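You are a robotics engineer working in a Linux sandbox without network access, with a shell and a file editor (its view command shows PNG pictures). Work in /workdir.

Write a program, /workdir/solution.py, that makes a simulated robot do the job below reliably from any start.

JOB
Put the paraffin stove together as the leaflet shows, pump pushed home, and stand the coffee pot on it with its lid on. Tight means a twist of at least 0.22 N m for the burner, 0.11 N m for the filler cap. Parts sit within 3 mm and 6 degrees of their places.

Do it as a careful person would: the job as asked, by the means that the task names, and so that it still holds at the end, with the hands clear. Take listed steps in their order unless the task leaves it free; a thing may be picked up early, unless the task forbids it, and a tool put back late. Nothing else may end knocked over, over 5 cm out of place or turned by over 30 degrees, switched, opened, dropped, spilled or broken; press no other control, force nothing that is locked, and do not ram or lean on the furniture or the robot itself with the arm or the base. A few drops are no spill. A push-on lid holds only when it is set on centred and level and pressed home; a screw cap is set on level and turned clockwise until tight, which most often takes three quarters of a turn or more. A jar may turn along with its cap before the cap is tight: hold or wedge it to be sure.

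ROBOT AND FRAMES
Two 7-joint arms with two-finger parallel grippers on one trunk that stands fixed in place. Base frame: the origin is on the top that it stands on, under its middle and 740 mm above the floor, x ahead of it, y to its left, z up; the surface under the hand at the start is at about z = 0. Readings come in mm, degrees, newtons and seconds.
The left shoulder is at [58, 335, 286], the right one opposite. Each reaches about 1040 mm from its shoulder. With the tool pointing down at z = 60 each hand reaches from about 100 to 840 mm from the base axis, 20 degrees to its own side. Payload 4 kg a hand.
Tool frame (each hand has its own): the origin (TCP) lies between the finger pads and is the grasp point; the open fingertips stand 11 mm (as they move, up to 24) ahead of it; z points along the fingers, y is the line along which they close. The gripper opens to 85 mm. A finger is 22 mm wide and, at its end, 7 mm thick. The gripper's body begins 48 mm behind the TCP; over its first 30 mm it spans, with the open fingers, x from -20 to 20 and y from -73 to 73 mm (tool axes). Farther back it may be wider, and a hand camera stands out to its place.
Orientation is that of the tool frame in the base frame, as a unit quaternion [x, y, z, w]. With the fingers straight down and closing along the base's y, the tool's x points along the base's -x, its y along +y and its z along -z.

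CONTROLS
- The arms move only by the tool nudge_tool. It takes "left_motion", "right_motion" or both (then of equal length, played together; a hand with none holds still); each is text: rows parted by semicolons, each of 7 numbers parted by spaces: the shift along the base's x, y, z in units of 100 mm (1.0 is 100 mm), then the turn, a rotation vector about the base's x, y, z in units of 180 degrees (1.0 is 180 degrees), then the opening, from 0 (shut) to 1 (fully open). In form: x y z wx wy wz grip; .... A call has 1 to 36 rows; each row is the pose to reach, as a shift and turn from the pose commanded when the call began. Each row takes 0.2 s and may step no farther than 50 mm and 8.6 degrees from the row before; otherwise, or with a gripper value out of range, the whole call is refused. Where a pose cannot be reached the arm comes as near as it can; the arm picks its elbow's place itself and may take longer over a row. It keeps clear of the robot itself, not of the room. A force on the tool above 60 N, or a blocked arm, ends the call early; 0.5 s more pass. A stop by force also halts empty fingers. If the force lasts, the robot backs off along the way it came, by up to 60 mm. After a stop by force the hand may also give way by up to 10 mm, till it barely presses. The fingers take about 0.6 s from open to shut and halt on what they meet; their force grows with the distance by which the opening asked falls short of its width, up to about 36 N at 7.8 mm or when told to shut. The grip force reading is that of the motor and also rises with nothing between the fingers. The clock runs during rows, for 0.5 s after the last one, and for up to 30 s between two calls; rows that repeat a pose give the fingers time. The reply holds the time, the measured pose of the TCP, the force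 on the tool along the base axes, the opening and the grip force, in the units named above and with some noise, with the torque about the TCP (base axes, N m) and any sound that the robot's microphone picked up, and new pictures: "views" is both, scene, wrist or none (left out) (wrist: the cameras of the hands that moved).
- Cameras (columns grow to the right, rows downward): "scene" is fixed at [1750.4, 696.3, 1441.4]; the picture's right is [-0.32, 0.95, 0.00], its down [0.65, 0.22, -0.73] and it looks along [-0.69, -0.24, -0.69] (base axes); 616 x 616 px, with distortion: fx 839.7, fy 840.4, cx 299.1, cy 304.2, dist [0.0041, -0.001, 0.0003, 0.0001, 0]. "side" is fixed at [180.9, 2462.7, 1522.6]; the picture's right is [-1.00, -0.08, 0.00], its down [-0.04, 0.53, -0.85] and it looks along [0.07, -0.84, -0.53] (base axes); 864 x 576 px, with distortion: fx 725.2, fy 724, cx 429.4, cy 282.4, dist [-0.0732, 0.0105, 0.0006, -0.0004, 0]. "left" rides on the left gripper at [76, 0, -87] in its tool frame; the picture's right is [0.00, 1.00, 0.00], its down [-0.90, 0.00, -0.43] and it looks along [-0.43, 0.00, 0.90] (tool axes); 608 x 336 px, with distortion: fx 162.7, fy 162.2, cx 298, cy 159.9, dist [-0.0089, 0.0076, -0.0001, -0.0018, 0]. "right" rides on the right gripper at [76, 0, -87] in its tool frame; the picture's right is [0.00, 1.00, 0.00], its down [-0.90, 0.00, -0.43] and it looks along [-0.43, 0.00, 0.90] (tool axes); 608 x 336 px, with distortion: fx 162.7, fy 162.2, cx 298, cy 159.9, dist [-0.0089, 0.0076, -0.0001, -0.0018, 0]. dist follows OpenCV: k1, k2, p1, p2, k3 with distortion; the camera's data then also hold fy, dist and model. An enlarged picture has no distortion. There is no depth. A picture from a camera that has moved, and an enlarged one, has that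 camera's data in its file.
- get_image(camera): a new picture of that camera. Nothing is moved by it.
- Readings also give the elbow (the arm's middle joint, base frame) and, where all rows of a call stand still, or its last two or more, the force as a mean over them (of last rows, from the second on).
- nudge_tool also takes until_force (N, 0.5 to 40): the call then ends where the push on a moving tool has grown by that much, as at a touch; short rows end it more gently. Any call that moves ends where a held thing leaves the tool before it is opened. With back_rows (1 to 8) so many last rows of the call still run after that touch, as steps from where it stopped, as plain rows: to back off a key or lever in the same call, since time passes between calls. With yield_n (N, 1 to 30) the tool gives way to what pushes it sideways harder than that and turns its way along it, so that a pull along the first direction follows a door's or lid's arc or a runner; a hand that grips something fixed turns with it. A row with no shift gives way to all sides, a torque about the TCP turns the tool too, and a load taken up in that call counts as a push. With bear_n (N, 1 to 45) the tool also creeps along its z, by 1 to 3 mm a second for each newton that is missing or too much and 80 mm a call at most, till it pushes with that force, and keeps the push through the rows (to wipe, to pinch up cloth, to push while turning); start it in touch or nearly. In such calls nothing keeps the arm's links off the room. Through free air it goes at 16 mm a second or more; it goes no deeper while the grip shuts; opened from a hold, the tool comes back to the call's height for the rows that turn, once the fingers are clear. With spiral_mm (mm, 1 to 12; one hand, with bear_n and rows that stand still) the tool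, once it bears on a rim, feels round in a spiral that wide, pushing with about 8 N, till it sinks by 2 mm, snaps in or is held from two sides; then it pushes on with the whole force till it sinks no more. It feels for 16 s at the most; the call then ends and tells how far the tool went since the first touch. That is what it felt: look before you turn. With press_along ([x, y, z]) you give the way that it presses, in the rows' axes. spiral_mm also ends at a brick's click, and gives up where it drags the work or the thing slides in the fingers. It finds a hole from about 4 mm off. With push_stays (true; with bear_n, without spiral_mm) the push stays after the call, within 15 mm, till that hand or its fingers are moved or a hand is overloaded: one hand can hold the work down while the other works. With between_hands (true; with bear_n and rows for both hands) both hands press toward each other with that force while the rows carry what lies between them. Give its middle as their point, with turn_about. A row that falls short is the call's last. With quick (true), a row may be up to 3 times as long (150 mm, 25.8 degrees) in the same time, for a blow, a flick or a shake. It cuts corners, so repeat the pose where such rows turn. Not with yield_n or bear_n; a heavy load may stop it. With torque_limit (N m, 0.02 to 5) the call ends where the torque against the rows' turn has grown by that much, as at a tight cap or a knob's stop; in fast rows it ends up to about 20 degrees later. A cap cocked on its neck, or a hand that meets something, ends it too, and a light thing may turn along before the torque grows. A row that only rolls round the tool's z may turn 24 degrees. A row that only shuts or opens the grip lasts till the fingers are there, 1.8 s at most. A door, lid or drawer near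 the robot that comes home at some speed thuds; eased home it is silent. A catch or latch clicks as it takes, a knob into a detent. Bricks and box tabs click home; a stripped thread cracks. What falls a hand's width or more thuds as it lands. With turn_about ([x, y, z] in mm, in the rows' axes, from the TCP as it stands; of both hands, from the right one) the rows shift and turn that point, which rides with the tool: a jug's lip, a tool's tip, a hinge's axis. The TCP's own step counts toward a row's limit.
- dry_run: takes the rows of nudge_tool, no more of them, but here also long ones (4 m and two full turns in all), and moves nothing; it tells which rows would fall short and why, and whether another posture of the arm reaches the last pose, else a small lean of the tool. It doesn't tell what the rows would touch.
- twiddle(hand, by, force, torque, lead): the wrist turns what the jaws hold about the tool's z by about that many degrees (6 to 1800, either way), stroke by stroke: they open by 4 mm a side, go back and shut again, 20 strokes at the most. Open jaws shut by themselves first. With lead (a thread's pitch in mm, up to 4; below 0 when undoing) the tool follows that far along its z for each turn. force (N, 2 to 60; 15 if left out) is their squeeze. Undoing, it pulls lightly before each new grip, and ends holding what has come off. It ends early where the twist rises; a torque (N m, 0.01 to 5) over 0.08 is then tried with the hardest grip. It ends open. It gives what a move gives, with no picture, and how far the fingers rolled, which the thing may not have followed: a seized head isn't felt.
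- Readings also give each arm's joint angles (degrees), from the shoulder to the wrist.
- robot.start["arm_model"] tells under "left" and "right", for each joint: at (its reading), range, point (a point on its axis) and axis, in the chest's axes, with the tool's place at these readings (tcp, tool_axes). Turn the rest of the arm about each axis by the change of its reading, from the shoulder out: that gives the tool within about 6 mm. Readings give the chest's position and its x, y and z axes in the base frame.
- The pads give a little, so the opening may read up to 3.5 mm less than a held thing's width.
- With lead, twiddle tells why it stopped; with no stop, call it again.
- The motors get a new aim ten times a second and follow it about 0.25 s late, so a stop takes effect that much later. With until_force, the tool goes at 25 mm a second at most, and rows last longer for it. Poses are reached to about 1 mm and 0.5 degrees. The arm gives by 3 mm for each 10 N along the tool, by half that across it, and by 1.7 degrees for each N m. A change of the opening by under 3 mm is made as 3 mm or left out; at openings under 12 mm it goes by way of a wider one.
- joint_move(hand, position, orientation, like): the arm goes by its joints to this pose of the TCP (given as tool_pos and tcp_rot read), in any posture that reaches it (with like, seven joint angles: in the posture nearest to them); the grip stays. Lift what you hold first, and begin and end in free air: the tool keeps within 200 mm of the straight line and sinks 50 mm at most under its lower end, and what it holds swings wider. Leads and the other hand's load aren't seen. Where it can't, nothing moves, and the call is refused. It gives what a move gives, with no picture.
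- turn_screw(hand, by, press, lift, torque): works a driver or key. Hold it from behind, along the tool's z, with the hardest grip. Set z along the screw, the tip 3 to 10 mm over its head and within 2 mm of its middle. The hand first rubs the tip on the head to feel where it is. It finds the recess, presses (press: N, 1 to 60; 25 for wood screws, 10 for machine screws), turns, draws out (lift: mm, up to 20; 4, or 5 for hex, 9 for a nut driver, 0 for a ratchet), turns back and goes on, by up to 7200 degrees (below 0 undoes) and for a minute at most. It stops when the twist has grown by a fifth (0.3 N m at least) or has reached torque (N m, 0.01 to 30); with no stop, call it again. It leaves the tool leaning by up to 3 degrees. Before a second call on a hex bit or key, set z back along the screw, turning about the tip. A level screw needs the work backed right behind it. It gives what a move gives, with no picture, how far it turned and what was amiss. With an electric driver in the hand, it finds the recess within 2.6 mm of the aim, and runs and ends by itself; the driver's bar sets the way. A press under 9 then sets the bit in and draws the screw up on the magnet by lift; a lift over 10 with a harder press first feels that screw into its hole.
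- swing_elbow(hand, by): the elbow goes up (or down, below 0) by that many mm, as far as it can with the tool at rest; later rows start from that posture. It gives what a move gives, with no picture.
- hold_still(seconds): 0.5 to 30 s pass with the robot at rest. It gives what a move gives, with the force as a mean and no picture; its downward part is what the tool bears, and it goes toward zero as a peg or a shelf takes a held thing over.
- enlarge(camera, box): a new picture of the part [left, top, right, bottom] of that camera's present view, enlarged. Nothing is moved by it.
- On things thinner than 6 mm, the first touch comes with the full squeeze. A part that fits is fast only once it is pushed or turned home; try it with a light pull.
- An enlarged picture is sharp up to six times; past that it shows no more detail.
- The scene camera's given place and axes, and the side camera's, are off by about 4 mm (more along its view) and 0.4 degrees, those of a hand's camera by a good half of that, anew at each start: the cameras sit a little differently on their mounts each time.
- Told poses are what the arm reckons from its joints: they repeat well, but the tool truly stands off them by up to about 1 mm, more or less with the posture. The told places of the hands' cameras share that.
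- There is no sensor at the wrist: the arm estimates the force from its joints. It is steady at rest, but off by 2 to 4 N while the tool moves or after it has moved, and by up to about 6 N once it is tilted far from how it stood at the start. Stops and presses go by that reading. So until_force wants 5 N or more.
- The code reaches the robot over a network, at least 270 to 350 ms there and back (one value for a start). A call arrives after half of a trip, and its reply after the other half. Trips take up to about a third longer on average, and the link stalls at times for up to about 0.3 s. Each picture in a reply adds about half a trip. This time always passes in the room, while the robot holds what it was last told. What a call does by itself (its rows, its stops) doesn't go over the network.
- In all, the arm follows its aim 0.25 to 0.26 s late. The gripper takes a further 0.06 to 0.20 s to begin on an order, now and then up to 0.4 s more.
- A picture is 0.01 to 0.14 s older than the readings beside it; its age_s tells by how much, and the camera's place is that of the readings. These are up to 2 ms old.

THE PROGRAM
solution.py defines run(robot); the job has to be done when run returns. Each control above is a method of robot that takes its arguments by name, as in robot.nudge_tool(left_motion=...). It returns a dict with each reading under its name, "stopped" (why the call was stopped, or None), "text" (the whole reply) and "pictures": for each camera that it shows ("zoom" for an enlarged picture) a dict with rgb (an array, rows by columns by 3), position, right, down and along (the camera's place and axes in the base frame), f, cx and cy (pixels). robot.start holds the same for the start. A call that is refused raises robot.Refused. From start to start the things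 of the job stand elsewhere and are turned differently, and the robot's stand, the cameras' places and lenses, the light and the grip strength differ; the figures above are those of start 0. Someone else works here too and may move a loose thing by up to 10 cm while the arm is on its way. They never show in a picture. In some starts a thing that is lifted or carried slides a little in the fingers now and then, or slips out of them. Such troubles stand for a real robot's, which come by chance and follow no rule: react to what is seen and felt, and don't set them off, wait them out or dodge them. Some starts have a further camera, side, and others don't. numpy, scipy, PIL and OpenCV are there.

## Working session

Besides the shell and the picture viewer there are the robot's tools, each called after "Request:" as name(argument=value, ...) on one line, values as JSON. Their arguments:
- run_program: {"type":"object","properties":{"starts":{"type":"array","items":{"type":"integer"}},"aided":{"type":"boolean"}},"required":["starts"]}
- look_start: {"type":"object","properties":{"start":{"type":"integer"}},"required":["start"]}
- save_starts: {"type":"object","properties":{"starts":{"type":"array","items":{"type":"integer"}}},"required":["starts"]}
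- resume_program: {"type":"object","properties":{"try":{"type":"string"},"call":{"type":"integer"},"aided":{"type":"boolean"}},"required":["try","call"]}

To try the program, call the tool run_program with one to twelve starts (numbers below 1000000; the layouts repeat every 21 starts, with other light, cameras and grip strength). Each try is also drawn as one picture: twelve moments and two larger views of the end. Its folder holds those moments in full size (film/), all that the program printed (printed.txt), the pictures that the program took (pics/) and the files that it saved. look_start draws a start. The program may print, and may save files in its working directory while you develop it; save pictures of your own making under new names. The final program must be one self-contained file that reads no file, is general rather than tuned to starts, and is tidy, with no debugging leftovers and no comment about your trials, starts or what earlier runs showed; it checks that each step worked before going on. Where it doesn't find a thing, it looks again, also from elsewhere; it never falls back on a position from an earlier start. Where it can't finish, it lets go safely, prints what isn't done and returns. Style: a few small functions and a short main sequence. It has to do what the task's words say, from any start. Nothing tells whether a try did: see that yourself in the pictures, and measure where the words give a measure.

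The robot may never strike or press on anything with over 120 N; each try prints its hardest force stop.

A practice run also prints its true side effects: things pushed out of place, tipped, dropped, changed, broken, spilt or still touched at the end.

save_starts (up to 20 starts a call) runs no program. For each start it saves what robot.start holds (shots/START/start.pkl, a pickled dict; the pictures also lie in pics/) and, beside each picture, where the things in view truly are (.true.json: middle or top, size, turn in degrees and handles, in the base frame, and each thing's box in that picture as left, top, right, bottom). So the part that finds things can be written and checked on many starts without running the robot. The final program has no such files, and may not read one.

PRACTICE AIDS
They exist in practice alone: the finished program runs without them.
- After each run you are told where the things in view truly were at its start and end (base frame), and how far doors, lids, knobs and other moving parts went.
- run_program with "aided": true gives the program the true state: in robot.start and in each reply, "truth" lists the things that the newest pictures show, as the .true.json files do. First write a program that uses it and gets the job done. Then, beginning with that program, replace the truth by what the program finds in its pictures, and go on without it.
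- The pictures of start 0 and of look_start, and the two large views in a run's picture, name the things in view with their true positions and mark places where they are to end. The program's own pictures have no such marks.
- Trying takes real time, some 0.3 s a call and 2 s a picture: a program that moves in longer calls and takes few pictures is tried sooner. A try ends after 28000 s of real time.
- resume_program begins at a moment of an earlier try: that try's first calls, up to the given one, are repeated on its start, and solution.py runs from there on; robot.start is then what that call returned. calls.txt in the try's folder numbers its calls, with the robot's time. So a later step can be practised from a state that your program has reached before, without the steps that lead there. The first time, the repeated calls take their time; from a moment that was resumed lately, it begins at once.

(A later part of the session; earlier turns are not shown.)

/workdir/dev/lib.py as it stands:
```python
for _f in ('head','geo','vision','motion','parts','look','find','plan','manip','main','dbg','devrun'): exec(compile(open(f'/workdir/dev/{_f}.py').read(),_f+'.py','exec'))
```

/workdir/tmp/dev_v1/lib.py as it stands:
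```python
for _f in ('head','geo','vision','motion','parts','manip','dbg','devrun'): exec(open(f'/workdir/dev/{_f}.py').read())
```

```bash
cd /workdir; cat dev/look.py dev/find.py dev/plan.py dev/main.py
```

```text
# ---------------------------------------------------------------- keeping track of things

SEEN = 0.33
STANDING, HELD, FREE = (3, 3, 0.5, 0, 0, 3), (4, 1, 3, 1, 5, 1), (3, 3, 3, 4, 4, 4)


def among_things(cell, thing, views):
    """The views, with the other things as what may hide this one."""
    views = [copy(view) for view in views]
    for view in views:
        others = [t for t in cell.things if t is not thing and not t.lost and view.within(view.project(t.corners), -30).any()]
        view.blockers = view.blockers + [(t.shape, t.pose) for t in others]
    return views


def locate(cell, thing, views, guess, moves, spread, about, slack=2):
    """Fits the thing to the views, from the guess and from the best of its moves, which lie about slack mm apart.
    The moves and the spread are in the axes of the pose "about". Gives whether the thing was seen."""
    views = among_things(cell, thing, views)
    starts = [guess] + search(thing.shape, about @ moves @ inv(about) @ guess, views, slack, 3)
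    fits = [refine(thing.shape, pose, views, spread, slack + 1, about=about) for pose in starts]
    pose, score = max(fits, key=lambda fit: fit[1] + 0.02 * (fit is fits[0]))
    log(f"   located {thing.kind} {score:.2f} {show(pose)} moved {show(inv(thing.pose) @ pose)}", np.round([f[1] for f in fits], 2))  # dev
    keep(thing.kind, views, [(thing.shape, pose)])  # dev
    if score > SEEN:
        thing.pose = pose
    return score > SEEN


def recheck(cell, thing, views):
    """Finds a thing close to where it stood. Gives whether it is there."""
    upright = tilt(thing.pose) < 1
    moves = grid(8, 8) if upright and thing.shape.symmetric else product(grid(8, 8), turns(Z, 12, 2))
    guess = shift(z=thing.level - thing.pose[2, 3]) @ thing.pose
    return locate(cell, thing, views, guess, moves, STANDING if upright else (2, 2, 1, 2, 2, 3), frame(thing.middle))


def look_in_hand(hand, views):
    thing = hand.held
    moves = product(grid(x=14, z=14), turns(Y, 24, 1.5 if thing.kind in ("leg", "pump") else 4))
    if not locate(hand.cell, thing, views, thing.pose, moves, HELD, hand.pose):
        raise Failed(f"the {thing.kind} can't be made out in the fingers")
    hand.in_hand = inv(hand.pose) @ thing.pose


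def calibrate(hand):
    """Finds how the camera truly sits on the hand, from views of the tank all round."""
    cell, tank, views = hand.cell, hand.cell.the("tank"), []
    hand.other.park()
    for slant in (35, 35, 35, 10):
        if hand.go_see(tank.middle, 290, slant, views, [tank]):
            views.append(hand.zoom(tank.corners))
    views, fits = among_things(cell, tank, views), []
    for start in grid(4, 4, step=4):
        hand.mount[:], pose = start, tank.pose
        for reach in (5, 2):
            pose, score = refine(tank.shape, pose, views, (3, 3, 0, 0, 0, 2), reach, hand.mount)
        fits.append((score, pose, hand.mount.copy()))
    score, tank.pose, hand.mount[:] = max(fits, key=lambda fit: fit[0])
    log("   fits", np.round([f[0] for f in fits], 2))  # dev
    log("   mount", show(hand.mount), "tank", show(tank.pose), round(score, 2), len(views))  # dev
    keep("cal", views, [(tank.shape, tank.pose)])  # dev


def watch(hand, thing, base, point, busy=None):
    """Finds the base anew and gives views of the thing by it, from this hand and, from the side, from the other.
    Each camera's views are brought into line with the base."""
    cell, other = hand.cell, hand.other
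    if other.duty not in ("holding", "watching") and other.go_see(point, 260, 55, (), [thing, base], hand.pose[:3, 0], busy):
        other.duty = "watching"
    pairs = [[h.zoom(np.vstack([thing.corners, point])), h.zoom(base.corners)] for h in cell.hands if h is hand or h.duty == "watching"]
    if not recheck(cell, base, sum(pairs, [])) and other.duty != "holding":
        raise base.missed()
    for pair in pairs if len(pairs) > 1 else ():
        pair[0].mount = pair[1].mount = pair[0].mount.copy()
        refine(base.shape, base.pose, among_things(cell, base, pair), np.zeros(6), 2, pair[0].mount)
    return [pair[0] for pair in pairs]
# ---------------------------------------------------------------- finding things

def attitudes(shape, rests, slack):
    """The resting poses in all turns about the vertical, with the shape's middle over the origin."""
    poses = []
    for rest in rests:
        rest = frame(apply(rest, shape.middle) * [-1, -1, 0]) @ rest
        count = 1 if shape.symmetric and tilt(rest) < 5 else int(4 * shape.radius / slack)
        poses += [turn(Z, 360 * i / count) @ rest for i in range(count)]
    return np.float32(poses)


def detect(cell, shape, rests, lookouts, area):
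    """Where in an area (a pose, and how far it reaches along its x and y) the shape lies, by the votes of the lookouts,
    each a list of views. Gives the pose and the votes."""
    slack, obstacles, fits = 0.8 * shape.radius ** 0.5, cell.obstacles(), []
    ways, places = attitudes(shape, rests, slack), np.float32(area[0] @ grid(*area[1:], step=slack))
    middles = places[:, :3, 3] + apply(rests[0], shape.middle)[2] * Z
    for views in lookouts:
        views = among_things(cell, None, views)
        poses = product(places[np.any([view.clear(middles) for view in views], 0)], ways)
        for pose in search(shape, poses, views, slack, 3) if len(poses) else ():
            spread = (slack, slack, 1, 0, 0, 8) if tilt(pose) < 5 else (slack, slack, 3, 8, 8, 8)
            pose, score = refine(shape, np.float64(pose), views, spread, 1.5 * slack, about=frame(apply(pose, shape.middle)))
            if (obstacles.query(apply(pose, shape.points), distance_upper_bound=4)[0] < 4).mean() < 0.4:
                fits.append((score, pose, apply(pose, shape.marks), id(views[0].told)))
    best = (None, 0)
    for _, pose, marks, _ in sorted(fits, key=lambda fit: fit[0]):
        alike = {fit[3]: fit[0] for fit in sorted(fits, key=lambda fit: fit[0]) if norm(fit[2] - marks, axis=1).max() < 10 + slack}
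        votes = sum(max(0, score - 0.25) for score in alike.values())
        best = (pose, votes) if votes >= best[1] else best
    DBG[:] = fits  # dev
    return best
DBG = []  # dev
# ---------------------------------------------------------------- choosing grasps

Grasp = namedtuple("Grasp", "pose width cost")
LEANS = (0, -12, 12, -24, 24, -36, 36, -48, 48)
HOVER, GAPE = 70, 20


def pinches(width, places, leans=LEANS, depth=9, floor=-np.inf):
    """Grasps from above each place and closing along its y, leaned about that line. The fingers reach depth
    past the place, less where they would come below the floor."""
    grasps = []
    for place in places:
        for lean in leans:
            c, s = np.cos(np.radians(lean)), abs(np.sin(np.radians(lean)))
            rise = max(0, floor - (place[2, 3] - depth * c - 11 * s))
            grasps.append(Grasp(shift(z=rise) @ place @ turn(Y, lean) @ DOWN @ shift(z=depth - fingertip(width)), width, (lean / 25) ** 2))
    return grasps


def both_ways(*places):
    return [place @ turn(Z, angle) for place in places for angle in (0, 180)]


def socket_holds(*sockets):
    """Grasps that hold the tank by a leg's socket, leaned away from it."""
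    places = [socket @ shift(6, 0, 48) for socket in sockets]
    return [g._replace(pose=g.pose @ turn(Z, angle), cost=g.cost / 4) for g in pinches(10.6, places, range(0, 61, 12)) for angle in (0, 180)]


def pot_grasps():
    """By the rim, and from the side by the handle."""
    rim = [turn(Z, angle) @ shift(43, 0, 82) @ turn(Y, -20) @ turn(Z, 90) for angle in (60, 90, 120, 150, 210, 240, 270, 300)]
    handle = [shift(90.3, 0, 57) @ turn(Y, -14.4) @ turn(Z, angle) for angle in range(-90, 91, 15)]
    sideways = [g._replace(pose=g.pose @ turn(Z, angle), cost=6) for g in pinches(10.2, handle, (66, 78)) for angle in (0, 180)]
    return pinches(4, both_ways(*rim), depth=20) + sideways


GRASPS = {
    "tank": pinches(17.8, shift(z=88) @ SPINS, LEANS[:5], floor=79),
    "pump": pinches(19.6, both_ways(shift(z=87) @ turn(Y, -90)), depth=7),
    "filler cap": pinches(27, [shift(z=12)], floor=3),
    "spirit cup": pinches(50.5, [shift(z=10)], floor=2),
    "burner": pinches(47, [shift(z=43)], LEANS + (-60, 60, -72, 72)),
    "small cap": pinches(22, [shift(z=20)], floor=9),
    "large cap": pinches(39.3, [shift(z=21)], floor=10),
    "leg": pinches(4, both_ways(shift(-3, 0, 150))),
    "ring": pinches(46, both_ways(shift(57) @ turn(Z, 90) @ shift(z=10)), floor=1.5),
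    "pot": pot_grasps(),
    "lid": pinches(22, [shift(z=35)], floor=25),
}


def reaching(tools):
    """The poses that a hand passes as it comes to a grasp along its fingers."""
    return [tools @ shift(z=-back) for back in (HOVER, 35, 12, 0)]


def lifting(tools):
    return reaching(tools) + [shift(z=25) @ tools, shift(z=60) @ tools]


def way_costs(hand, way, obstacles, opening):
    """How bad each of several ways is; way[k][i] is the k-th pose of the i-th of them."""
    stages = np.array([hand.inverse(poses) for poses in way])
    cost = np.max([hand.strain(postures) for postures in stages], 0) + (tilt(way[0]) / 45) ** 2
    cost[(np.ptp(stages, axis=0) > [50, 50, 50, 50, 50, 50, 150]).any(1) | (way[0][:, 2, 2] > -0.15)] = np.inf
    gap = np.where(np.isfinite(cost), 40.0, 0)
    for postures in stages[::-1]:
        if (ok := gap > 0.5).any():
            gap[ok] = np.minimum(gap[ok], hand.clearance(postures[ok], obstacles, opening))
    return np.where(gap > 0.5, cost + 6 / (1 + np.abs(gap)), np.inf)


def grasp_costs(hand, thing, pose, grasps, way, obstacles):
    """For each grasp on the thing in that pose: how bad it is along the way, and the best pose for the tool."""
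    tools = product(thing.variants(pose), np.array([grasp.pose for grasp in grasps]))
    opening = max(grasp.width for grasp in grasps) + GAPE
    cost = way_costs(hand, way(tools), obstacles, opening).reshape(-1, len(grasps)) + [grasp.cost for grasp in grasps]
    return cost.min(0), tools[cost.argmin(0) * len(grasps) + np.arange(len(grasps))]


def seat_costs(hand, thing, step, grasps):
    """For each grasp: how bad it is for the step, the tool's pose at the seat, and the other hand's grasp on the tank."""
    cell, base = hand.cell, hand.cell.the(step.base)
    goal, holds = base.pose @ step.seat, [(0, None)]

    def way(tools):
        poses = reaching(tools) + [frame(step.entry * part * goal[:3, 2]) @ tools for part in (0.5, 1)] + [hover(step, goal) @ tools]
        return poses + [tools @ turn(Z, angle) for angle in (40, 80, 120) if step.torque]

    if step.holds:
        cost, tools = grasp_costs(hand.other, base, base.pose, step.holds, reaching, cell.obstacles(thing))
        if step.torque:
            above = cKDTree(ball_points(chain(apply(goal, 150 * Z), apply(goal, 400 * Z), 75, 6)))
            cost += (40 - hand.other.clearance(hand.other.inverse(tools), above, GAPE)) / 10
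        holds = [(cost[i], step.holds[i]) for i in np.argsort(cost)[:6] if np.isfinite(cost[i])]
    best = [(np.inf, None, None)] * len(grasps)
    for hold_cost, hold in holds:
        holder = hold and hand.other.body_points(base.pose @ hold.pose, base.pose @ hold.pose @ shift(z=-HOVER))
        cost, tools = grasp_costs(hand, thing, goal, grasps, way, cell.obstacles(thing, extra=holder))
        if step.torque:
            cost[tilt(tools) > 5 + 30 * (hand.held is thing)] = np.inf
        best = [min(old, (c + hold_cost, tool, hold), key=lambda option: option[0]) for old, c, tool in zip(best, cost, tools)]
    return best


def hover(step, goal, height=32):
    """The shift from a seat to where the part waits before it."""
    return frame((step.entry + 7) * goal[:3, 2] + height * Z)


def free_spots(cell, thing, number):
    """Poses in which the thing could stand on the table, clear of the others and among them."""
    hull = ConvexHull([t.middle[:2] for t in cell.things] + [hand.shoulder[:2] for hand in cell.hands])
    places = shift(380) @ grid(260, 420, step=20)
    places = places[(places[:, :2, 3] @ hull.equations[:, :2].T + hull.equations[:, 2]).max(1) < 0]
    poses = product(places, SPINS[:1] if thing.shape.symmetric else SPINS[::3])
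    skin = thinned(thing.shape.skin, 15)
    room = cell.obstacles(thing).query(skin @ poses[:, :3, :3].transpose(0, 2, 1) + poses[:, None, :3, 3], distance_upper_bound=70)[0].min(1)
    order = np.argsort(norm(poses[:, :2, 3] - [380, 0], axis=1) / 12 - np.minimum(room, 60))
    poses = poses[order][room[order] > 15]
    return poses[np.sort(np.unique(np.c_[poses[:, :2, 3] // 100, poses[:, :2, 0].round(2)], axis=0, return_index=True)[1])][:number]


def pick_costs(cell, thing, pose):
    return {hand: grasp_costs(hand, thing, pose, GRASPS[thing.kind], lifting, cell.obstacles(thing)) for hand in cell.hands}


def fit_costs(cell, thing, step, grasps):
    return {hand: np.array([option[0] for option in seat_costs(hand, thing, step, grasps)]) for hand in cell.hands}


def best_plan(thing, first, plans):
    """From (cost of each grasp, hand, spot): the hand, the grasp, the tool's pose for it and the spot."""
    cost, hand, spot = min(plans, key=lambda plan: plan[0].min())
    log("plan", thing.kind, hand.side, round(cost.min(), 1), "grasp", cost.argmin(), "first", round(first[hand][0][cost.argmin()], 1), None if spot is None else show(spot))  # dev
    if not np.isfinite(cost.min()):
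        raise Failed(f"neither hand can take the {thing.kind} to its place")
    return hand, GRASPS[thing.kind][cost.argmin()], first[hand][1][cost.argmin()], spot


def choose(cell, thing, step):
    """How to take the thing for the step; the spot is None unless it has to be set down in between and taken anew."""
    first, last = pick_costs(cell, thing, thing.pose), fit_costs(cell, thing, step, GRASPS[thing.kind])
    plans = [(first[hand][0] + last[hand], hand, None) for hand in cell.hands]
    if thing.kind not in ("pump", "leg") and min(plan[0].min() for plan in plans) > 8:
        for spot in free_spots(cell, thing, 16):
            there = pick_costs(cell, thing, spot)
            onward = min((there[hand][0] + last[hand]).min() for hand in cell.hands)
            plans += [(first[hand][0] + there[hand][0] + onward + 3, hand, spot) for hand in cell.hands]
    return best_plan(thing, first, plans)


def trouble(cell, steps, limit=np.inf):
    """How awkward the steps that take both hands are with the tank where it stands, counted up to the limit."""
    total = 0
    for step in steps:
        if step.holds and total < limit:
            thing = cell.the(step.kind)
            last = fit_costs(cell, thing, step, GRASPS[step.kind][:1 if step.torque else None])
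            first = None if step.torque else pick_costs(cell, thing, thing.pose)
            total += min((last[hand] + (first[hand][0] if first else 0)).min() for hand in cell.hands)
    return total


def choose_stand(cell, steps):
    """How to take the tank to a spot that is much handier for the steps, or None."""
    tank, plans, limit = cell.the("tank"), [], trouble(cell, steps) - 4
    log("trouble", round(limit + 4, 1))  # dev
    if limit < 8:
        return None
    here, first = tank.pose, pick_costs(cell, tank, tank.pose)
    for spot in free_spots(cell, tank, 48):
        tank.pose = spot
        onward, there = trouble(cell, steps, limit), pick_costs(cell, tank, spot)
        for hand in cell.hands:
            if (cost := first[hand][0] + there[hand][0] + onward).min() < limit:
                plans, limit = [(cost, hand, spot)], cost.min()
    tank.pose = here
    return best_plan(tank, first, plans) if plans else None
# ---------------------------------------------------------------- the job

# A part goes to its seat on its base along the seat's z, of which the last "entry" mm lie in or on the base.
# It may stop "slack" mm short when it is first set on.
Step = namedtuple("Step", "kind base seat entry slack finish holds torque past", defaults=(2, lower, (), 0, 2))
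STEPS = [
    Step("pump", "tank", TUBE @ shift(z=27), 67, finish=push_home, holds=socket_holds(SOCKETS[1])),
    Step("filler cap", "tank", FILLER_STUD @ shift(z=78), 10, 7.5, screw_on, socket_holds(*SOCKETS), 0.2),
    Step("spirit cup", "tank", shift(z=90), 14),
    Step("burner", "tank", shift(z=93), 11, 8, screw_on, socket_holds(*SOCKETS), 0.35),
    Step("small cap", "tank", shift(z=137), 14, 6, past=8),
    Step("large cap", "tank", shift(z=137), 22, 6, past=8),
    *(Step("leg", "tank", socket @ shift(z=20), 38, 4, past=6) for socket in SOCKETS),
    Step("ring", "tank", shift(z=176), 9, 4, past=6),
    Step("pot", "ring", shift(z=8), 3, 5, past=6),
    Step("lid", "pot", shift(z=81), 11, 12, press_lid, past=6),
]


def fetch(cell, thing, step):
    """Gets the part into a hand that can fit it. Gives that hand."""
    for _ in range(3):
        hand, grasp, tool, spot = choose(cell, thing, step)
        pick(hand, thing, grasp, tool)
        if spot is None:
            return hand
        set_down(hand, spot)
    raise Failed(f"the {thing.kind} can't be got hold of in the right way")


def make_room(cell):
    """Moves the tank where both hands can't work well on it as it stands."""
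    if plan := choose_stand(cell, STEPS):
        hand, grasp, tool, spot = plan
        pick(hand, cell.the("tank"), grasp, tool)
        set_down(hand, spot)


def assemble(cell, step):
    thing = cell.the(step.kind)
    install(fetch(cell, thing, step), step)
```

```bash
cd /workdir; cat dev/manip.py dev/devrun.py dev/a1.py dev/e9.py dev/sv.py tmp/d1.py dev/mk.sh dev/lg.sh dev/dbg.py
```

```text
# ---------------------------------------------------------------- taking and placing

def close_on(hand, thing, tool, grasp):
    """From the hover, goes on to the grasp and shuts the fingers."""
    hand.grip = grasp.width + GAPE
    hand.settle(tool @ shift(z=-30))
    blocked = hand.move(tool, 5, until_force=12)
    if not blocked:
        hand.set_grip(0)
    if blocked or abs(hand.opening - grasp.width) > max(1.2, min(3, grasp.width / 3)):
        let_go(hand, grasp.width)
        raise thing.missed()


def pick(hand, thing, grasp, tool):
    hold = inv(thing.pose) @ tool
    hand.other.park()
    hand.set_grip(FULL)
    hand.travel(tool @ shift(z=-HOVER))
    if not recheck(hand.cell, thing, [hand.zoom(thing.corners, 12)]):
        raise thing.missed()
    close_on(hand, thing, thing.pose @ hold, grasp)
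    hand.held, hand.in_hand, hand.width = thing, inv(hand.pose) @ thing.pose, hand.opening
    hand.settle(shift(z=60) @ hand.aim, 10)


def let_go(hand, width=None):
    hand.held = None
    hand.set_grip(min(FULL, (width or hand.opening) + GAPE))
    hand.settle(hand.aim @ shift(z=-HOVER), 15)


def grasp_now(hand):
    return [Grasp(inv(hand.in_hand), hand.width, 0)]


def set_down(hand, spot):
    """Stands the held thing on the table."""
    thing = hand.held
    (cost,), (tool,) = grasp_costs(hand, thing, spot, grasp_now(hand), lifting, hand.cell.obstacles())
    spot = tool @ hand.in_hand
    hand.travel(shift(z=60) @ tool)
    hand.settle(shift(z=25) @ tool)
    look_in_hand(hand, [hand.zoom(thing.corners, 15)])
    hand.settle(shift(z=8) @ spot @ inv(hand.in_hand))
    hand.move(shift(z=-3) @ spot @ inv(hand.in_hand), 2, until_force=6)
    let_go(hand)
    thing.rest_at(spot)


def bring(hand, step):
    """Carries the held part to just before its seat. Gives the seat as the part will meet it, and the hold on the tank."""
    cell, thing, base = hand.cell, hand.held, hand.cell.the(step.base)
    (cost, tool, hold), = seat_costs(hand, thing, step, grasp_now(hand))
    if not np.isfinite(cost):
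        raise Failed(f"the {thing.kind} can't be brought to its place as it is held")
    goal = tool @ hand.in_hand
    seat = inv(base.pose) @ goal
    hand.other.park()
    hand.travel(hover(step, goal) @ tool)
    busy = hand.body_points(hand.pose, tool, tool @ shift(z=-HOVER))
    look_in_hand(hand, watch(hand, thing, base, apply(goal, step.entry * Z), busy))
    return seat, hold


def line_up(hand, step, seat):
    """Moves the part before its seat, and looks, until it is in line with it. Gives the tool's pose at the seat."""
    thing, base = hand.held, hand.cell.the(step.base)
    for _ in range(4):
        goal = base.pose @ seat
        tool = goal @ inv(hand.in_hand)
        hand.settle(hover(step, goal, 0) @ tool)
        look_in_hand(hand, watch(hand, thing, base, apply(goal, step.entry * Z)))
        distance, angle = apart(tool, base.pose @ seat @ inv(hand.in_hand))
        if distance < 2.5 and angle < 1.5:
            break
    goal = base.pose @ seat
    hand.settle(frame((step.entry + 3) * goal[:3, 2]) @ goal @ inv(hand.in_hand))
    return goal @ inv(hand.in_hand)


def steady(hand, base, hold):
    """Takes hold of the tank."""
    tool = base.pose @ hold.pose
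    hand.set_grip(hold.width + GAPE)
    hand.travel(tool @ shift(z=-HOVER))
    close_on(hand, base, tool, hold)
    hand.duty = "holding"


def shortfall(hand, tool, way):
    return (hand.pose[:3, 3] - tool[:3, 3]) @ way


def lower(hand, step, tool, way):
    """Sets the part on its seat, feeling for the way in where it meets an edge."""
    hand.move(frame(-step.past * way) @ tool, 2, until_force=9)
    log("   lowered", round(shortfall(hand, tool, way), 2))  # dev
    if shortfall(hand, tool, way) > step.slack and hand.held.shape.symmetric:
        hand.play([hand.aim] * 3, bear_n=10, spiral_mm=3, press_along=(-way).tolist())
        log("   spiralled", round(shortfall(hand, tool, way), 2))  # dev
    if shortfall(hand, tool, way) > step.slack:
        raise Failed(f"the {step.kind} didn't go in")


def push_home(hand, step, tool, way):
    """Pushes the pump in, step by step, until the hands have come as close together as it takes."""
    holder = hand.other.pose
    hand.move(frame(12 * way) @ tool, 3, until_force=25)
    for _ in range(20):
        short = shortfall(hand, tool, way) - shortfall(hand.other, holder, way)
        force = hand.read("contact_force") @ way
        log("   push", round(short, 1), round(force, 1))  # dev
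        if force > 48 or (short < 1 and force > 12):
            break
        hand.move(frame(-3 * way) @ hand.aim, 2)
    hand.move(frame(max(0, force) / 1.4 * way) @ hand.aim, 3)


def screw(hand, step, tool, way):
    """Starts the thread with the part as it is held, then takes it squarely and turns it until it is tight."""
    thing, width = hand.held, hand.width
    axis, start = frame((tool @ hand.in_hand)[:3, 3]), hand.aim
    hand.play([shift(z=-0.2 * i) @ axis @ turn(Z, -8 * i) @ inv(axis) @ start for i in range(1, 12)], torque_limit=0.6)
    square = thing.variants(tool @ hand.in_hand) @ GRASPS[thing.kind][0].pose
    square = min(square, key=lambda pose: apart(pose, tool)[1])
    height, hand.held, tight = max(0, shortfall(hand, tool, way)), None, 0
    hand.set_grip(width + 12)
    for _ in range(30):
        hand.settle(shift(z=height) @ square)
        stopped = hand.command("twiddle", hand=hand.side, by=120, lead=1.5, torque=step.torque, force=20)
        log("   twiddled", round(height, 2), hand.posture[6].round(), stopped)  # dev
        hand.grip = width + 12
        height, tight = max(0, height - 0.5), tight + 1 if stopped else 0
        if tight == 2:
            break
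    else:
        raise Failed(f"the {thing.kind} doesn't come tight")
    hand.aim = hand.pose


def press_lid(hand, step, tool, way):
    lower(hand, step, tool, way)
    for _ in range(3):
        hand.move(frame(-4 * way) @ hand.aim, 1)
        log("   pressed", round(shortfall(hand, tool, way), 2), hand.read("contact_force"))  # dev
    hand.move(tool)


def screw_on(hand, step, tool, way):
    lower(hand, step, tool, way)
    screw(hand, step, tool, way)


def inspect(hand, thing, step):
    """Checks that the part sits in its place."""
    cell, base = hand.cell, hand.cell.the(step.base)
    views = watch(hand, thing, base, apply(base.pose @ step.seat, step.entry * Z))
    goal = base.pose @ step.seat
    moves = grid(6, 6, 14) if step.kind != "pump" else grid(14, 14, 4)
    thing.lost = not locate(cell, thing, views, goal, moves, FREE, frame(apply(goal, thing.shape.middle)))
    off = inv(goal) @ thing.pose
    distance = norm(apply(off, thing.shape.middle) - thing.shape.middle)
    angle = tilt(off) if thing.shape.symmetric else apart(off, np.eye(4))[1]
    log(f"== {thing.kind} off {distance:.1f} mm {angle:.1f} deg", show(off))  # dev
    thing.rest_at(thing.pose)
    if LAX: return  # dev
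    if thing.lost or distance > 2.5 or angle > 5:
        raise Failed(f"the {thing.kind} doesn't sit in its place")


def install(hand, step):
    """Fits the part that the hand holds."""
    cell, thing, base = hand.cell, hand.held, hand.cell.the(step.base)
    seat, hold = bring(hand, step)
    tool = line_up(hand, step, seat)
    if hold:
        steady(hand.other, base, hold)
        tool = line_up(hand, step, seat)
    step.finish(hand, step, tool, (base.pose @ seat)[:3, 2])
    let_go(hand, hand.width)
    thing.pose = base.pose @ seat
    if hold:
        let_go(hand.other)
    inspect(hand, thing, step)
    if step.base == "tank" and step.kind != "ring":
        base.shape = base.shape.joined(thing.shape, inv(base.pose) @ thing.pose if LAX else step.seat)
        cell.things.remove(thing)
    elif step.kind == "ring":
        thing.rest_at(frame(thing.pose[:3, 3], base.pose[:3, :3]))
# ---- development only
LOG = None
def log(*a):
    print(*a, file=LOG, flush=True)
LAX = False
class Counted:
    def __init__(self, robot):
        self.robot, self.n, self.start, self.Refused, self.t0 = robot, 0, robot.start, robot.Refused, time.process_time()
    def __getattr__(self, name):
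        def call(**a):
            self.n += 1
            try: r = getattr(self.robot, name)(**a)
            except self.Refused as e:
                log(f'#{self.n} {name} REFUSED {e}'); raise
            sides = [s for s in ('left', 'right') if f'{s}_motion' in a or a.get('hand') == s]
            opts = {k: v for k, v in a.items() if k not in ('left_motion', 'right_motion', 'position', 'orientation', 'like', 'hand')}
            extra = [l for l in r.get('text', '').split('\n') if l and not l.startswith(('time:', 'left_', 'right_', 'chest ', 'head pan', 'hardest press', 'stops so far', 'left joints allow', 'right joints allow', 'truth'))]
            if name == 'enlarge': extra = []
            if name == 'dry_run': sides, extra = [], extra[:2]
            log(f'#{self.n} t={r.get("time")} {name} {opts or ""}', *[f'{s[0].upper()} p={r[s + "_tool_pos"]} F={r[s + "_contact_force"]} T={r[s + "_ft_torque"]} w={r[s + "_opening"]} g={r[s + "_finger_force"]}' + (f' q={np.round(r[s + "_joint angles"]).astype(int).tolist()}' if name == 'joint_move' else '') for s in sides], ' | '.join(extra)[:420])
            return r
        return call
def at(t, dx=0, z=0, dyaw=0): return shift(t['centre'][0], t['centre'][1], z) @ turn(Z, t['yaw'] + dyaw) @ shift(dx)
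def truth_poses(T):
    W = {}
    for t in T:
        n = t['name']
        simple = {'spirit cup': 'spirit cup', 'small burner cap': 'small cap', 'large burner cap': 'large cap', 'filler cap': 'filler cap', 'burner peg': 'peg', 'pot ring': 'ring', 'coffee pot lid': 'lid', 'copper coffee pot': 'pot', 'stove leaflet': 'leaflet'}
        if n in simple: W[simple[n]] = at(t)
        elif n == 'stove tank': W['tank'] = at(t, 2.5)
        elif n == 'pump plunger': W['pump'] = at(t, -48, 20, -90) @ turn(Y, 90); W['pump rest'] = at(t, 0, 0, -90)
        elif n == 'burner': W['burner'] = frame(t['centre']) @ turn(Y, t['tilt']) @ shift(z=-29)
        elif n == 'leg stand': W['leg stand'] = at(t, 0, 0, -90)
    if 'leg stand' not in W:
        L = [t for t in T if t['name'] == 'stove leg']; t = dict(L[0], centre=np.mean([l['centre'] for l in L], 0)); W['leg stand'] = at(t, 6)
    return W
def layout_of(start):
    A = pickle.load(open('/workdir/tmp/allth.pkl', 'rb'))
    k = min(A, key=lambda k: sum(norm(np.subtract(t['centre'], A[k][t['name']]['centre'])) if t['name'] in A[k] else 100 for t in start['truth'] if t['name'] != 'stove leg'))
    return k, list(A[k].values())
def truth_world(cell, T):
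    W = truth_poses(T)
    cell.things = [Thing(k, p) for k, p in W.items()] + [Thing('leg', W['leg stand'] @ p) for p in LEG_PLACES]
    if 'peg' in W:
        P = W['peg']; cell.wall = np.r_[P[:2, 1], P[:2, 1] @ P[:2, 3] + 575]
def save(cell, name):
    robot = cell.robot; cell.robot = None; pics = cell.reading.pop('pictures', None)
    pickle.dump(cell, open(f'ck_{name}_{robot.n}.pkl', 'wb')); cell.robot = robot
    log(f'==== checkpoint {name} call {robot.n} cpu {time.process_time() - robot.t0:.0f}')
def restore(robot, pattern):
    f = sorted(glob.glob('/workdir/runs/' + pattern))[-1]
    cell = pickle.load(open(f, 'rb')); cell.robot = robot; robot.n = int(f.split('_')[-1][:-4]); cell.reading.update(robot.start)
    for h in cell.hands:
        if not hasattr(h, 'aim'): h.aim = h.pose
    return cell
def begin(robot):
    global LOG
    import __main__
    for c in (Cell, Hand, Arm, Thing, Shape, View):
        c.__module__ = '__main__'; setattr(__main__, c.__name__, c)
    LOG = open('log.txt', 'w')
    return Counted(robot)
SHOT = [0]
def keep(name, views, items):
    SHOT[0] += 1
    with open('fits.pkl', 'ab') as f:
        pickle.dump(dict(n=SHOT[0], kind=name, pose=items[0][1], pieces=len(items[0][0].pieces), views=[dict(told=v.told, mount=v.mount.copy(), f=v.f, centre=v.centre, blockers=[(s.pieces, p) for s, p in v.blockers if len(s.pieces) < 12]) for v in views]), f)
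    sheet([overlay(v, items) for v in views], f'fit{SHOT[0]:03d}_{name.replace(" ", "_")}.jpg')
def find_burner(cell):
    burner = cell.the('burner'); views = []
    hand = min(cell.hands, key=lambda h: abs(norm(h.shoulder[:2] - burner.middle[:2]) - 450)); hand.other.park()
    for slant in (10, 40):
        if hand.go_see(burner.middle, 230, slant, views, [burner]): views.append(hand.zoom(burner.corners, 20))
    c = frame(burner.middle)
    locate(cell, burner, views, burner.pose, product(grid(6, 6, 4), turns(Z, 180, 5)), (3, 3, 2, 3, 3, 5), c)
    burner.rest_at(burner.pose)
def run(robot):
    global LAX
    LAX = True
    robot = begin(robot); cell = Cell(robot)
    k, T = layout_of(robot.start); truth_world(cell, T)
    for h in cell.hands: calibrate(h)
    find_burner(cell)
    for step in STEPS:
        log('######', step.kind)
        try: assemble(cell, step)
        except Failed as e:
            print('FAILED', step.kind, e); log('FAILED', e); return
    for h in cell.hands: h.park()
LOOKOUTS = np.array([(-40, 0, 0, 75, 0, 105, 0), (-15, 15, 0, 45, 0, 100, 0), (15, -5, 0, 60, 0, 105, 0)], float)
def run(robot):
    robot = begin(robot); cell = Cell(robot); out = []
    for hand in cell.hands:
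        hand.take_posture(hand.raised(hand.posture, 500))
        hand.take_posture(LOOKOUTS[-1] * np.r_[hand.outward, np.ones(6)])
    area = (shift(500) @ grid(580, 860, step=20))[:, :3, 3]
    for hand in cell.hands:
        for posture in LOOKOUTS:
            if hand.take_posture(posture * np.r_[hand.outward, np.ones(6)]):
                eye = (hand.pose @ hand.camera)[:3, 3]
                views = [hand.picture()] + hand.mosaic(area[norm((area - eye)[:, :2], axis=1) < 0.9 * eye[2]])
                for v in views: del v.lab
                out.append((hand.side, views)); log(hand.side, len(views))
    pickle.dump(out, open('survey.pkl', 'wb'))
exec(open('/workdir/dev/lib.py').read())
A=pickle.load(open('/workdir/tmp/allth.pkl','rb'))
def load_survey(k,run='023'):
    out=pickle.load(open(f'/workdir/runs/{run}_start{k}/survey.pkl','rb'))
    for _,views in out:
        for v in views:
            if 'lab' not in View.__dict__: v.lab=cv2.GaussianBlur(cv2.cvtColor(np.float32(v.rgb)/255,cv2.COLOR_RGB2Lab),(0,0),0.7)
    return out
exec(open('/workdir/dev/sv.py').read())
class R: pass
for k in map(int,sys.argv[1:]):
    S=load_survey(k); W=truth_poses(list(A[k].values())); r=R(); r.start=pickle.load(open(f'/workdir/shots/{k}/start.pkl','rb')); cell=Cell(r)
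    W['table']=W['peg']@shift(145,125)
    full=[v[:1] for _,v in S]; tiles=[v[1:] for _,v in S]; area=(shift(300),600,600); print('== layout',k)
    for kind in ['table','leaflet','tank','pot','ring','leg stand','lid','pump rest','burner','peg','spirit cup','large cap','filler cap','small cap']:
        t0=time.time(); shape=SHAPES[kind]
        if kind in HOLDERS: shape=shape.joined(SHAPES[HOLDERS[kind][0]],*HOLDERS[kind][1])
        rests=[shift(z=8.3)@turn(Y,68)] if kind=='burner' else [np.eye(4)]
        pose,votes=detect(cell,shape,rests,full if kind in('table','leaflet') else tiles,area)
        c=apply(W[kind],shape.middle); good=[f for f in DBG if norm(apply(f[1],shape.middle)-c)<15]; bad=[f for f in DBG if not any(f is g for g in good)]
        print(f"{kind:11s} {time.time()-t0:4.1f}s votes {votes:.2f} err {norm(apply(pose,shape.middle)-c):6.1f} yaw {0 if shape.symmetric else apart(pose,W[kind])[1]:5.1f} true",np.round(sorted([f[0] for f in good])[::-1][:6],2),'false',np.round(sorted([f[0] for f in bad])[::-1][:4],2),flush=True)
        if kind=='table': area=(pose,700,440); continue
        cell.things.append(Thing(kind,pose))
        if kind in HOLDERS: cell.things+=[Thing(HOLDERS[kind][0],pose@p) for p in HOLDERS[kind][1]]
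cd /workdir/dev; for f in head geo vision motion parts look find plan manip main; do cat $f.py; echo; echo; done > ../solution.py; cat dbg.py devrun.py $1 >> ../solution.py
# lg.sh run [pattern to drop]
grep -v "^#[0-9]" /workdir/runs/$1/log.txt | grep -v "${2:-zzzz}" | sed 's/ypr//g; s/  */ /g; s/\[ /[/g; s/ \]/]/g' | cut -c1-${W:-110}
import json,pickle,glob,os,sys,time
from PIL import Image
import warnings; warnings.filterwarnings('ignore',message='Gimbal')
np.set_printoptions(precision=2,suppress=True,linewidth=200)
def loadpic(p):
    d=json.load(open(p+'.json')); d={k:(np.array(v) if isinstance(v,list) else v) for k,v in d.items()}; d['rgb']=np.array(Image.open(p+'.png').convert('RGB')); return d
def overlay(view,items,k=1.0,crop=False):
    im=cv2.resize(np.ascontiguousarray(view.rgb[:,:,::-1]),None,fx=k,fy=k,interpolation=cv2.INTER_CUBIC)
    allp=[]
    for shape,pose in items:
        t=Trace(shape,pose,view,1)
        if not len(t.local): continue
        m=t.residuals(pose,0.4)[1]; allp.append(t.pixels)
        for p,mm in zip(t.pixels,m):
            cv2.circle(im,tuple(np.int32(((p+.5)*k-.5)*16)),10,(0,255,0) if mm>.4 else (255,0,255),-1,cv2.LINE_AA,4)
    if crop and allp:
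        p=np.vstack(allp)*k; a=np.maximum(p.min(0)-20,0).astype(int); b=(p.max(0)+20).astype(int); im=im[a[1]:b[1],a[0]:b[0]]
    return np.ascontiguousarray(im[::-1,::-1])
def sheet(ims,out,width=1900):
    rows=[[]];w=0
    for im in ims:
        if w+im.shape[1]>width and rows[-1]: rows.append([]);w=0
        rows[-1].append(im);w+=im.shape[1]
    W=max(sum(i.shape[1] for i in r) for r in rows)
    M=np.zeros((sum(max(i.shape[0] for i in r) for r in rows),W,3),np.uint8);y=0
    for r in rows:
        x=0
        for i in r: M[y:y+i.shape[0],x:x+i.shape[1]]=i;x+=i.shape[1]
        y+=max(i.shape[0] for i in r)
    cv2.imwrite(out,M)
def show(T):
    return f"{T[:3,3].round(2)} ypr {Rot.from_matrix(T[:3,:3]).as_euler('ZYX',degrees=True).round(2)}"
def fitshape(make,par,free,pose,views,spread,mount=None,iters=4,reach=2.0,sd=2.0):
    from scipy.spatial import cKDTree
    par=dict(par)
    for it in range(iters):
        s=make(**par); pose,sc=refine(s,pose,views,spread,reach if it==0 else 1.0,mount)
        disp=[]
        for k in free:
            q=dict(par);q[k]+=0.02; s2=make(**q); d,i=cKDTree(s2.points).query(s.points); D=(s2.points[i]-s.points)/0.02; D[d>0.08]=0; disp.append(D)
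        tree=cKDTree(s.points)
        n=len(free); sp=np.r_[spread,np.multiply([3,3,3,.3,.3,.3],mount is not None)]*np.tile([1,1,1]+[np.pi/180]*3,2)+1e-7
        H=np.diag(np.r_[1/sp**2,np.full(n,1/sd**2)]);b=np.zeros(12+n)
        sig=max(0.25,0.9*0.65**it)
        for v in views:
            t=Trace(s,pose,v,2.5)
            if not len(t.local): continue
            gap,m=t.residuals(pose,sig); Jp,Jc=t.slopes(pose); idx=tree.query(t.local)[1]
            J=np.c_[Jp,Jc,np.array([(Jp[:,:3]*D[idx]).sum(1) for D in disp]).T]
            w=t.weight*m/(m+.2)/(3*t.scale*.3)**2
            H+=J.T@(J*w[:,None]);b+=J.T@(w*gap)
        st=np.linalg.solve(H,b); pose=twisted(pose,st[:6])
        if mount is not None: mount[:]=twisted(mount,st[6:12])
        for k,d in zip(free,st[12:]): par[k]+=d
    sdv=np.sqrt(np.diag(np.linalg.inv(H)))[12:]
    print('score',round(sc,3),show(pose)); print(' '.join(f'{k}={par[k]:.2f}({e:.2f})' for k,e in zip(free,sdv)))
    return par,pose
```

```bash
cd /workdir; cat tmp/o1.txt; ls runs/023_start13 | head; cat dev/mock.py
```

```text
== layout 13
table        4.1s votes 0.95 err    4.4 yaw   0.0 true [0.79] false [0.78 0.68 0.67 0.66]
leaflet      4.6s votes 1.06 err    4.8 yaw   0.1 true [0.86] false [0.7  0.55 0.54 0.54]
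tank        16.6s votes 1.47 err    3.9 yaw   0.1 true [0.66 0.64 0.61 0.61 0.59 0.59] false [0.21 0.19 0.19 0.19]
pot         15.4s votes 1.08 err    2.9 yaw   0.4 true [0.63 0.63 0.62 0.61 0.58 0.48] false [0.27 0.25 0.24 0.22]
ring         3.8s votes 1.41 err    4.4 yaw   0.0 true [0.77 0.76 0.74 0.73 0.66 0.66] false [0.21 0.2  0.16 0.14]
leg stand   14.0s votes 2.06 err    4.4 yaw   0.0 true [0.71 0.66 0.66 0.66 0.66 0.65] false [0.3  0.28 0.23 0.23]
lid          4.9s votes 2.07 err    2.5 yaw   0.0 true [0.85 0.84 0.83 0.76 0.61 0.28] false [0.27 0.27 0.26 0.26]
pump rest   17.7s votes 1.00 err    2.8 yaw   0.7 true [0.56 0.56 0.51 0.5  0.48 0.47] false [0.29 0.28 0.24 0.24]
calls.txt
film
film.png
log.txt
pics
printed.txt
solution.py
survey.pkl
# kinematic mock: python3 dev/mock.py [layouts]
import sys
exec(open('/workdir/dev/lib.py').read())
import io
A=pickle.load(open('/workdir/tmp/allth.pkl','rb'))
class Mock:
    class Refused(Exception): pass
    def __init__(s,k):
        s.start=pickle.load(open(f'/workdir/shots/{k}/start.pkl','rb')); s.n=0; s.stop=False
    def put(s,h,q,w=None):
        T=h.forward(q[None])[2][0]
        r={f'{h.side}_tool_pos':T[:3,3],f'{h.side}_tcp_rot':Rot.from_matrix(T[:3,:3]).as_quat(),f'{h.side}_joint angles':q*h.signs,'stopped':None}
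        if w is not None: r[f'{h.side}_opening']=w
        return r
    def hand(s,side): return [h for h in s.cell.hands if h.side==side][0]
    def joint_move(s,hand,position,like,orientation):
        h=s.hand(hand); s.n+=1; return s.put(h,np.array(like)*h.signs)
    def nudge_tool(s,**a):
        side='left' if 'left_motion' in a else 'right'; h=s.hand(side); v=np.array(a[side+'_motion'].split(';')[-1].split(),float)
        T=frame(h.aim[:3,3]+100*v[:3],Rot.from_rotvec(v[3:6]*np.pi).as_matrix()@h.aim[:3,:3]); q=h.inverse(T[None])[0]
        if not np.isfinite(h.strain(q[None])[0]): print('      row out of range',side,q.round())
        return s.put(h,q,v[6]*85 if v[6]>0 else s.width.get(side,0))
    def twiddle(s,hand,**a): return dict(stopped='tight')
def _close(hand,thing,tool,grasp,_c=close_on):
    hand.cell.robot.width[hand.side]=grasp.width; _c(hand,thing,tool,grasp)
close_on=_close
def locate(cell,thing,views,guess,*a,**k): thing.pose=guess; return True
def refine(shape,pose,*a,**k): return pose,1
def among_things(c,t,v): return v
def keep(*a): pass
class FV:
    def __init__(s,h): s.told=h.pose@h.camera; s.mount=np.eye(4)
Hand.zoom=lambda h,*a: FV(h)
_gs=Hand.go_see
def gs(h,point,distance,slant,seen=(),ignored=(),across=0*X,busy=None):
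    ok=_gs(h,point,distance,slant,seen,ignored,across,busy); r=unit((h.pose@h.camera)[:3,3]-point)
    if across.any(): NOTE.append(f'[{np.degrees(np.arccos(r[2])):.0f},{abs(r@across):.1f}]' if ok else '[NO VIEW]')
    return ok
Hand.go_see=gs
NOTE=[]
_rt=Arm.route
def rt(h,goal):
    w=_rt(h,goal)
    if w is None and os.environ.get('V'):
        ob=h.cell.obstacles(extra=h.other.body_points()); ends=np.array([h.posture,goal])
        print('   no route',NOTE[-3:],h.side,ends.round().astype(int).tolist(),'gaps',h.clearance(ends,ob,load=True).round(),'other',h.other.posture.round().astype(int))
    return w
Arm.route=rt
def log(*a):
    if a[0]=='trouble': NOTE.append(f'T{a[1]}')
    if a[0]=='plan': NOTE.append(f'{a[2][0].upper()}{a[3]}'+('' if a[-1] is None else '>'))
for k in ([int(a) for a in sys.argv[1:]] or range(21)):
    t0=time.time(); robot=Mock(k); robot.width={}; cell=robot.cell=Cell(robot)
    T=list(A[k].values())
    truth_world(cell,T); NOTE.clear()
    try:
        for h in cell.hands: calibrate(h)
        make_room(cell)
        for step in STEPS:
            NOTE.append('| '+step.kind[:4])
            try: assemble(cell,step)
            except Failed as e:
                NOTE.append(f'FAILED({e})')
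                for h in cell.hands: h.held=None
                t=cell.the(step.kind); b=cell.the(step.base); t.rest_at(b.pose@step.seat)
                if step.base=='tank' and step.kind!='ring': b.shape=b.shape.joined(t.shape,step.seat); cell.things.remove(t)
                for h in cell.hands: cell.reading.update(robot.put(h,np.array([0,-5,0,60,0,105,0.]),85)); h.duty=None; h.aim=h.pose; h.grip=85
    except Failed as e: NOTE.append(f'ABORT({e})')
    print(k,f'{time.time()-t0:.0f}s',robot.n,' '.join(NOTE),flush=True)
```

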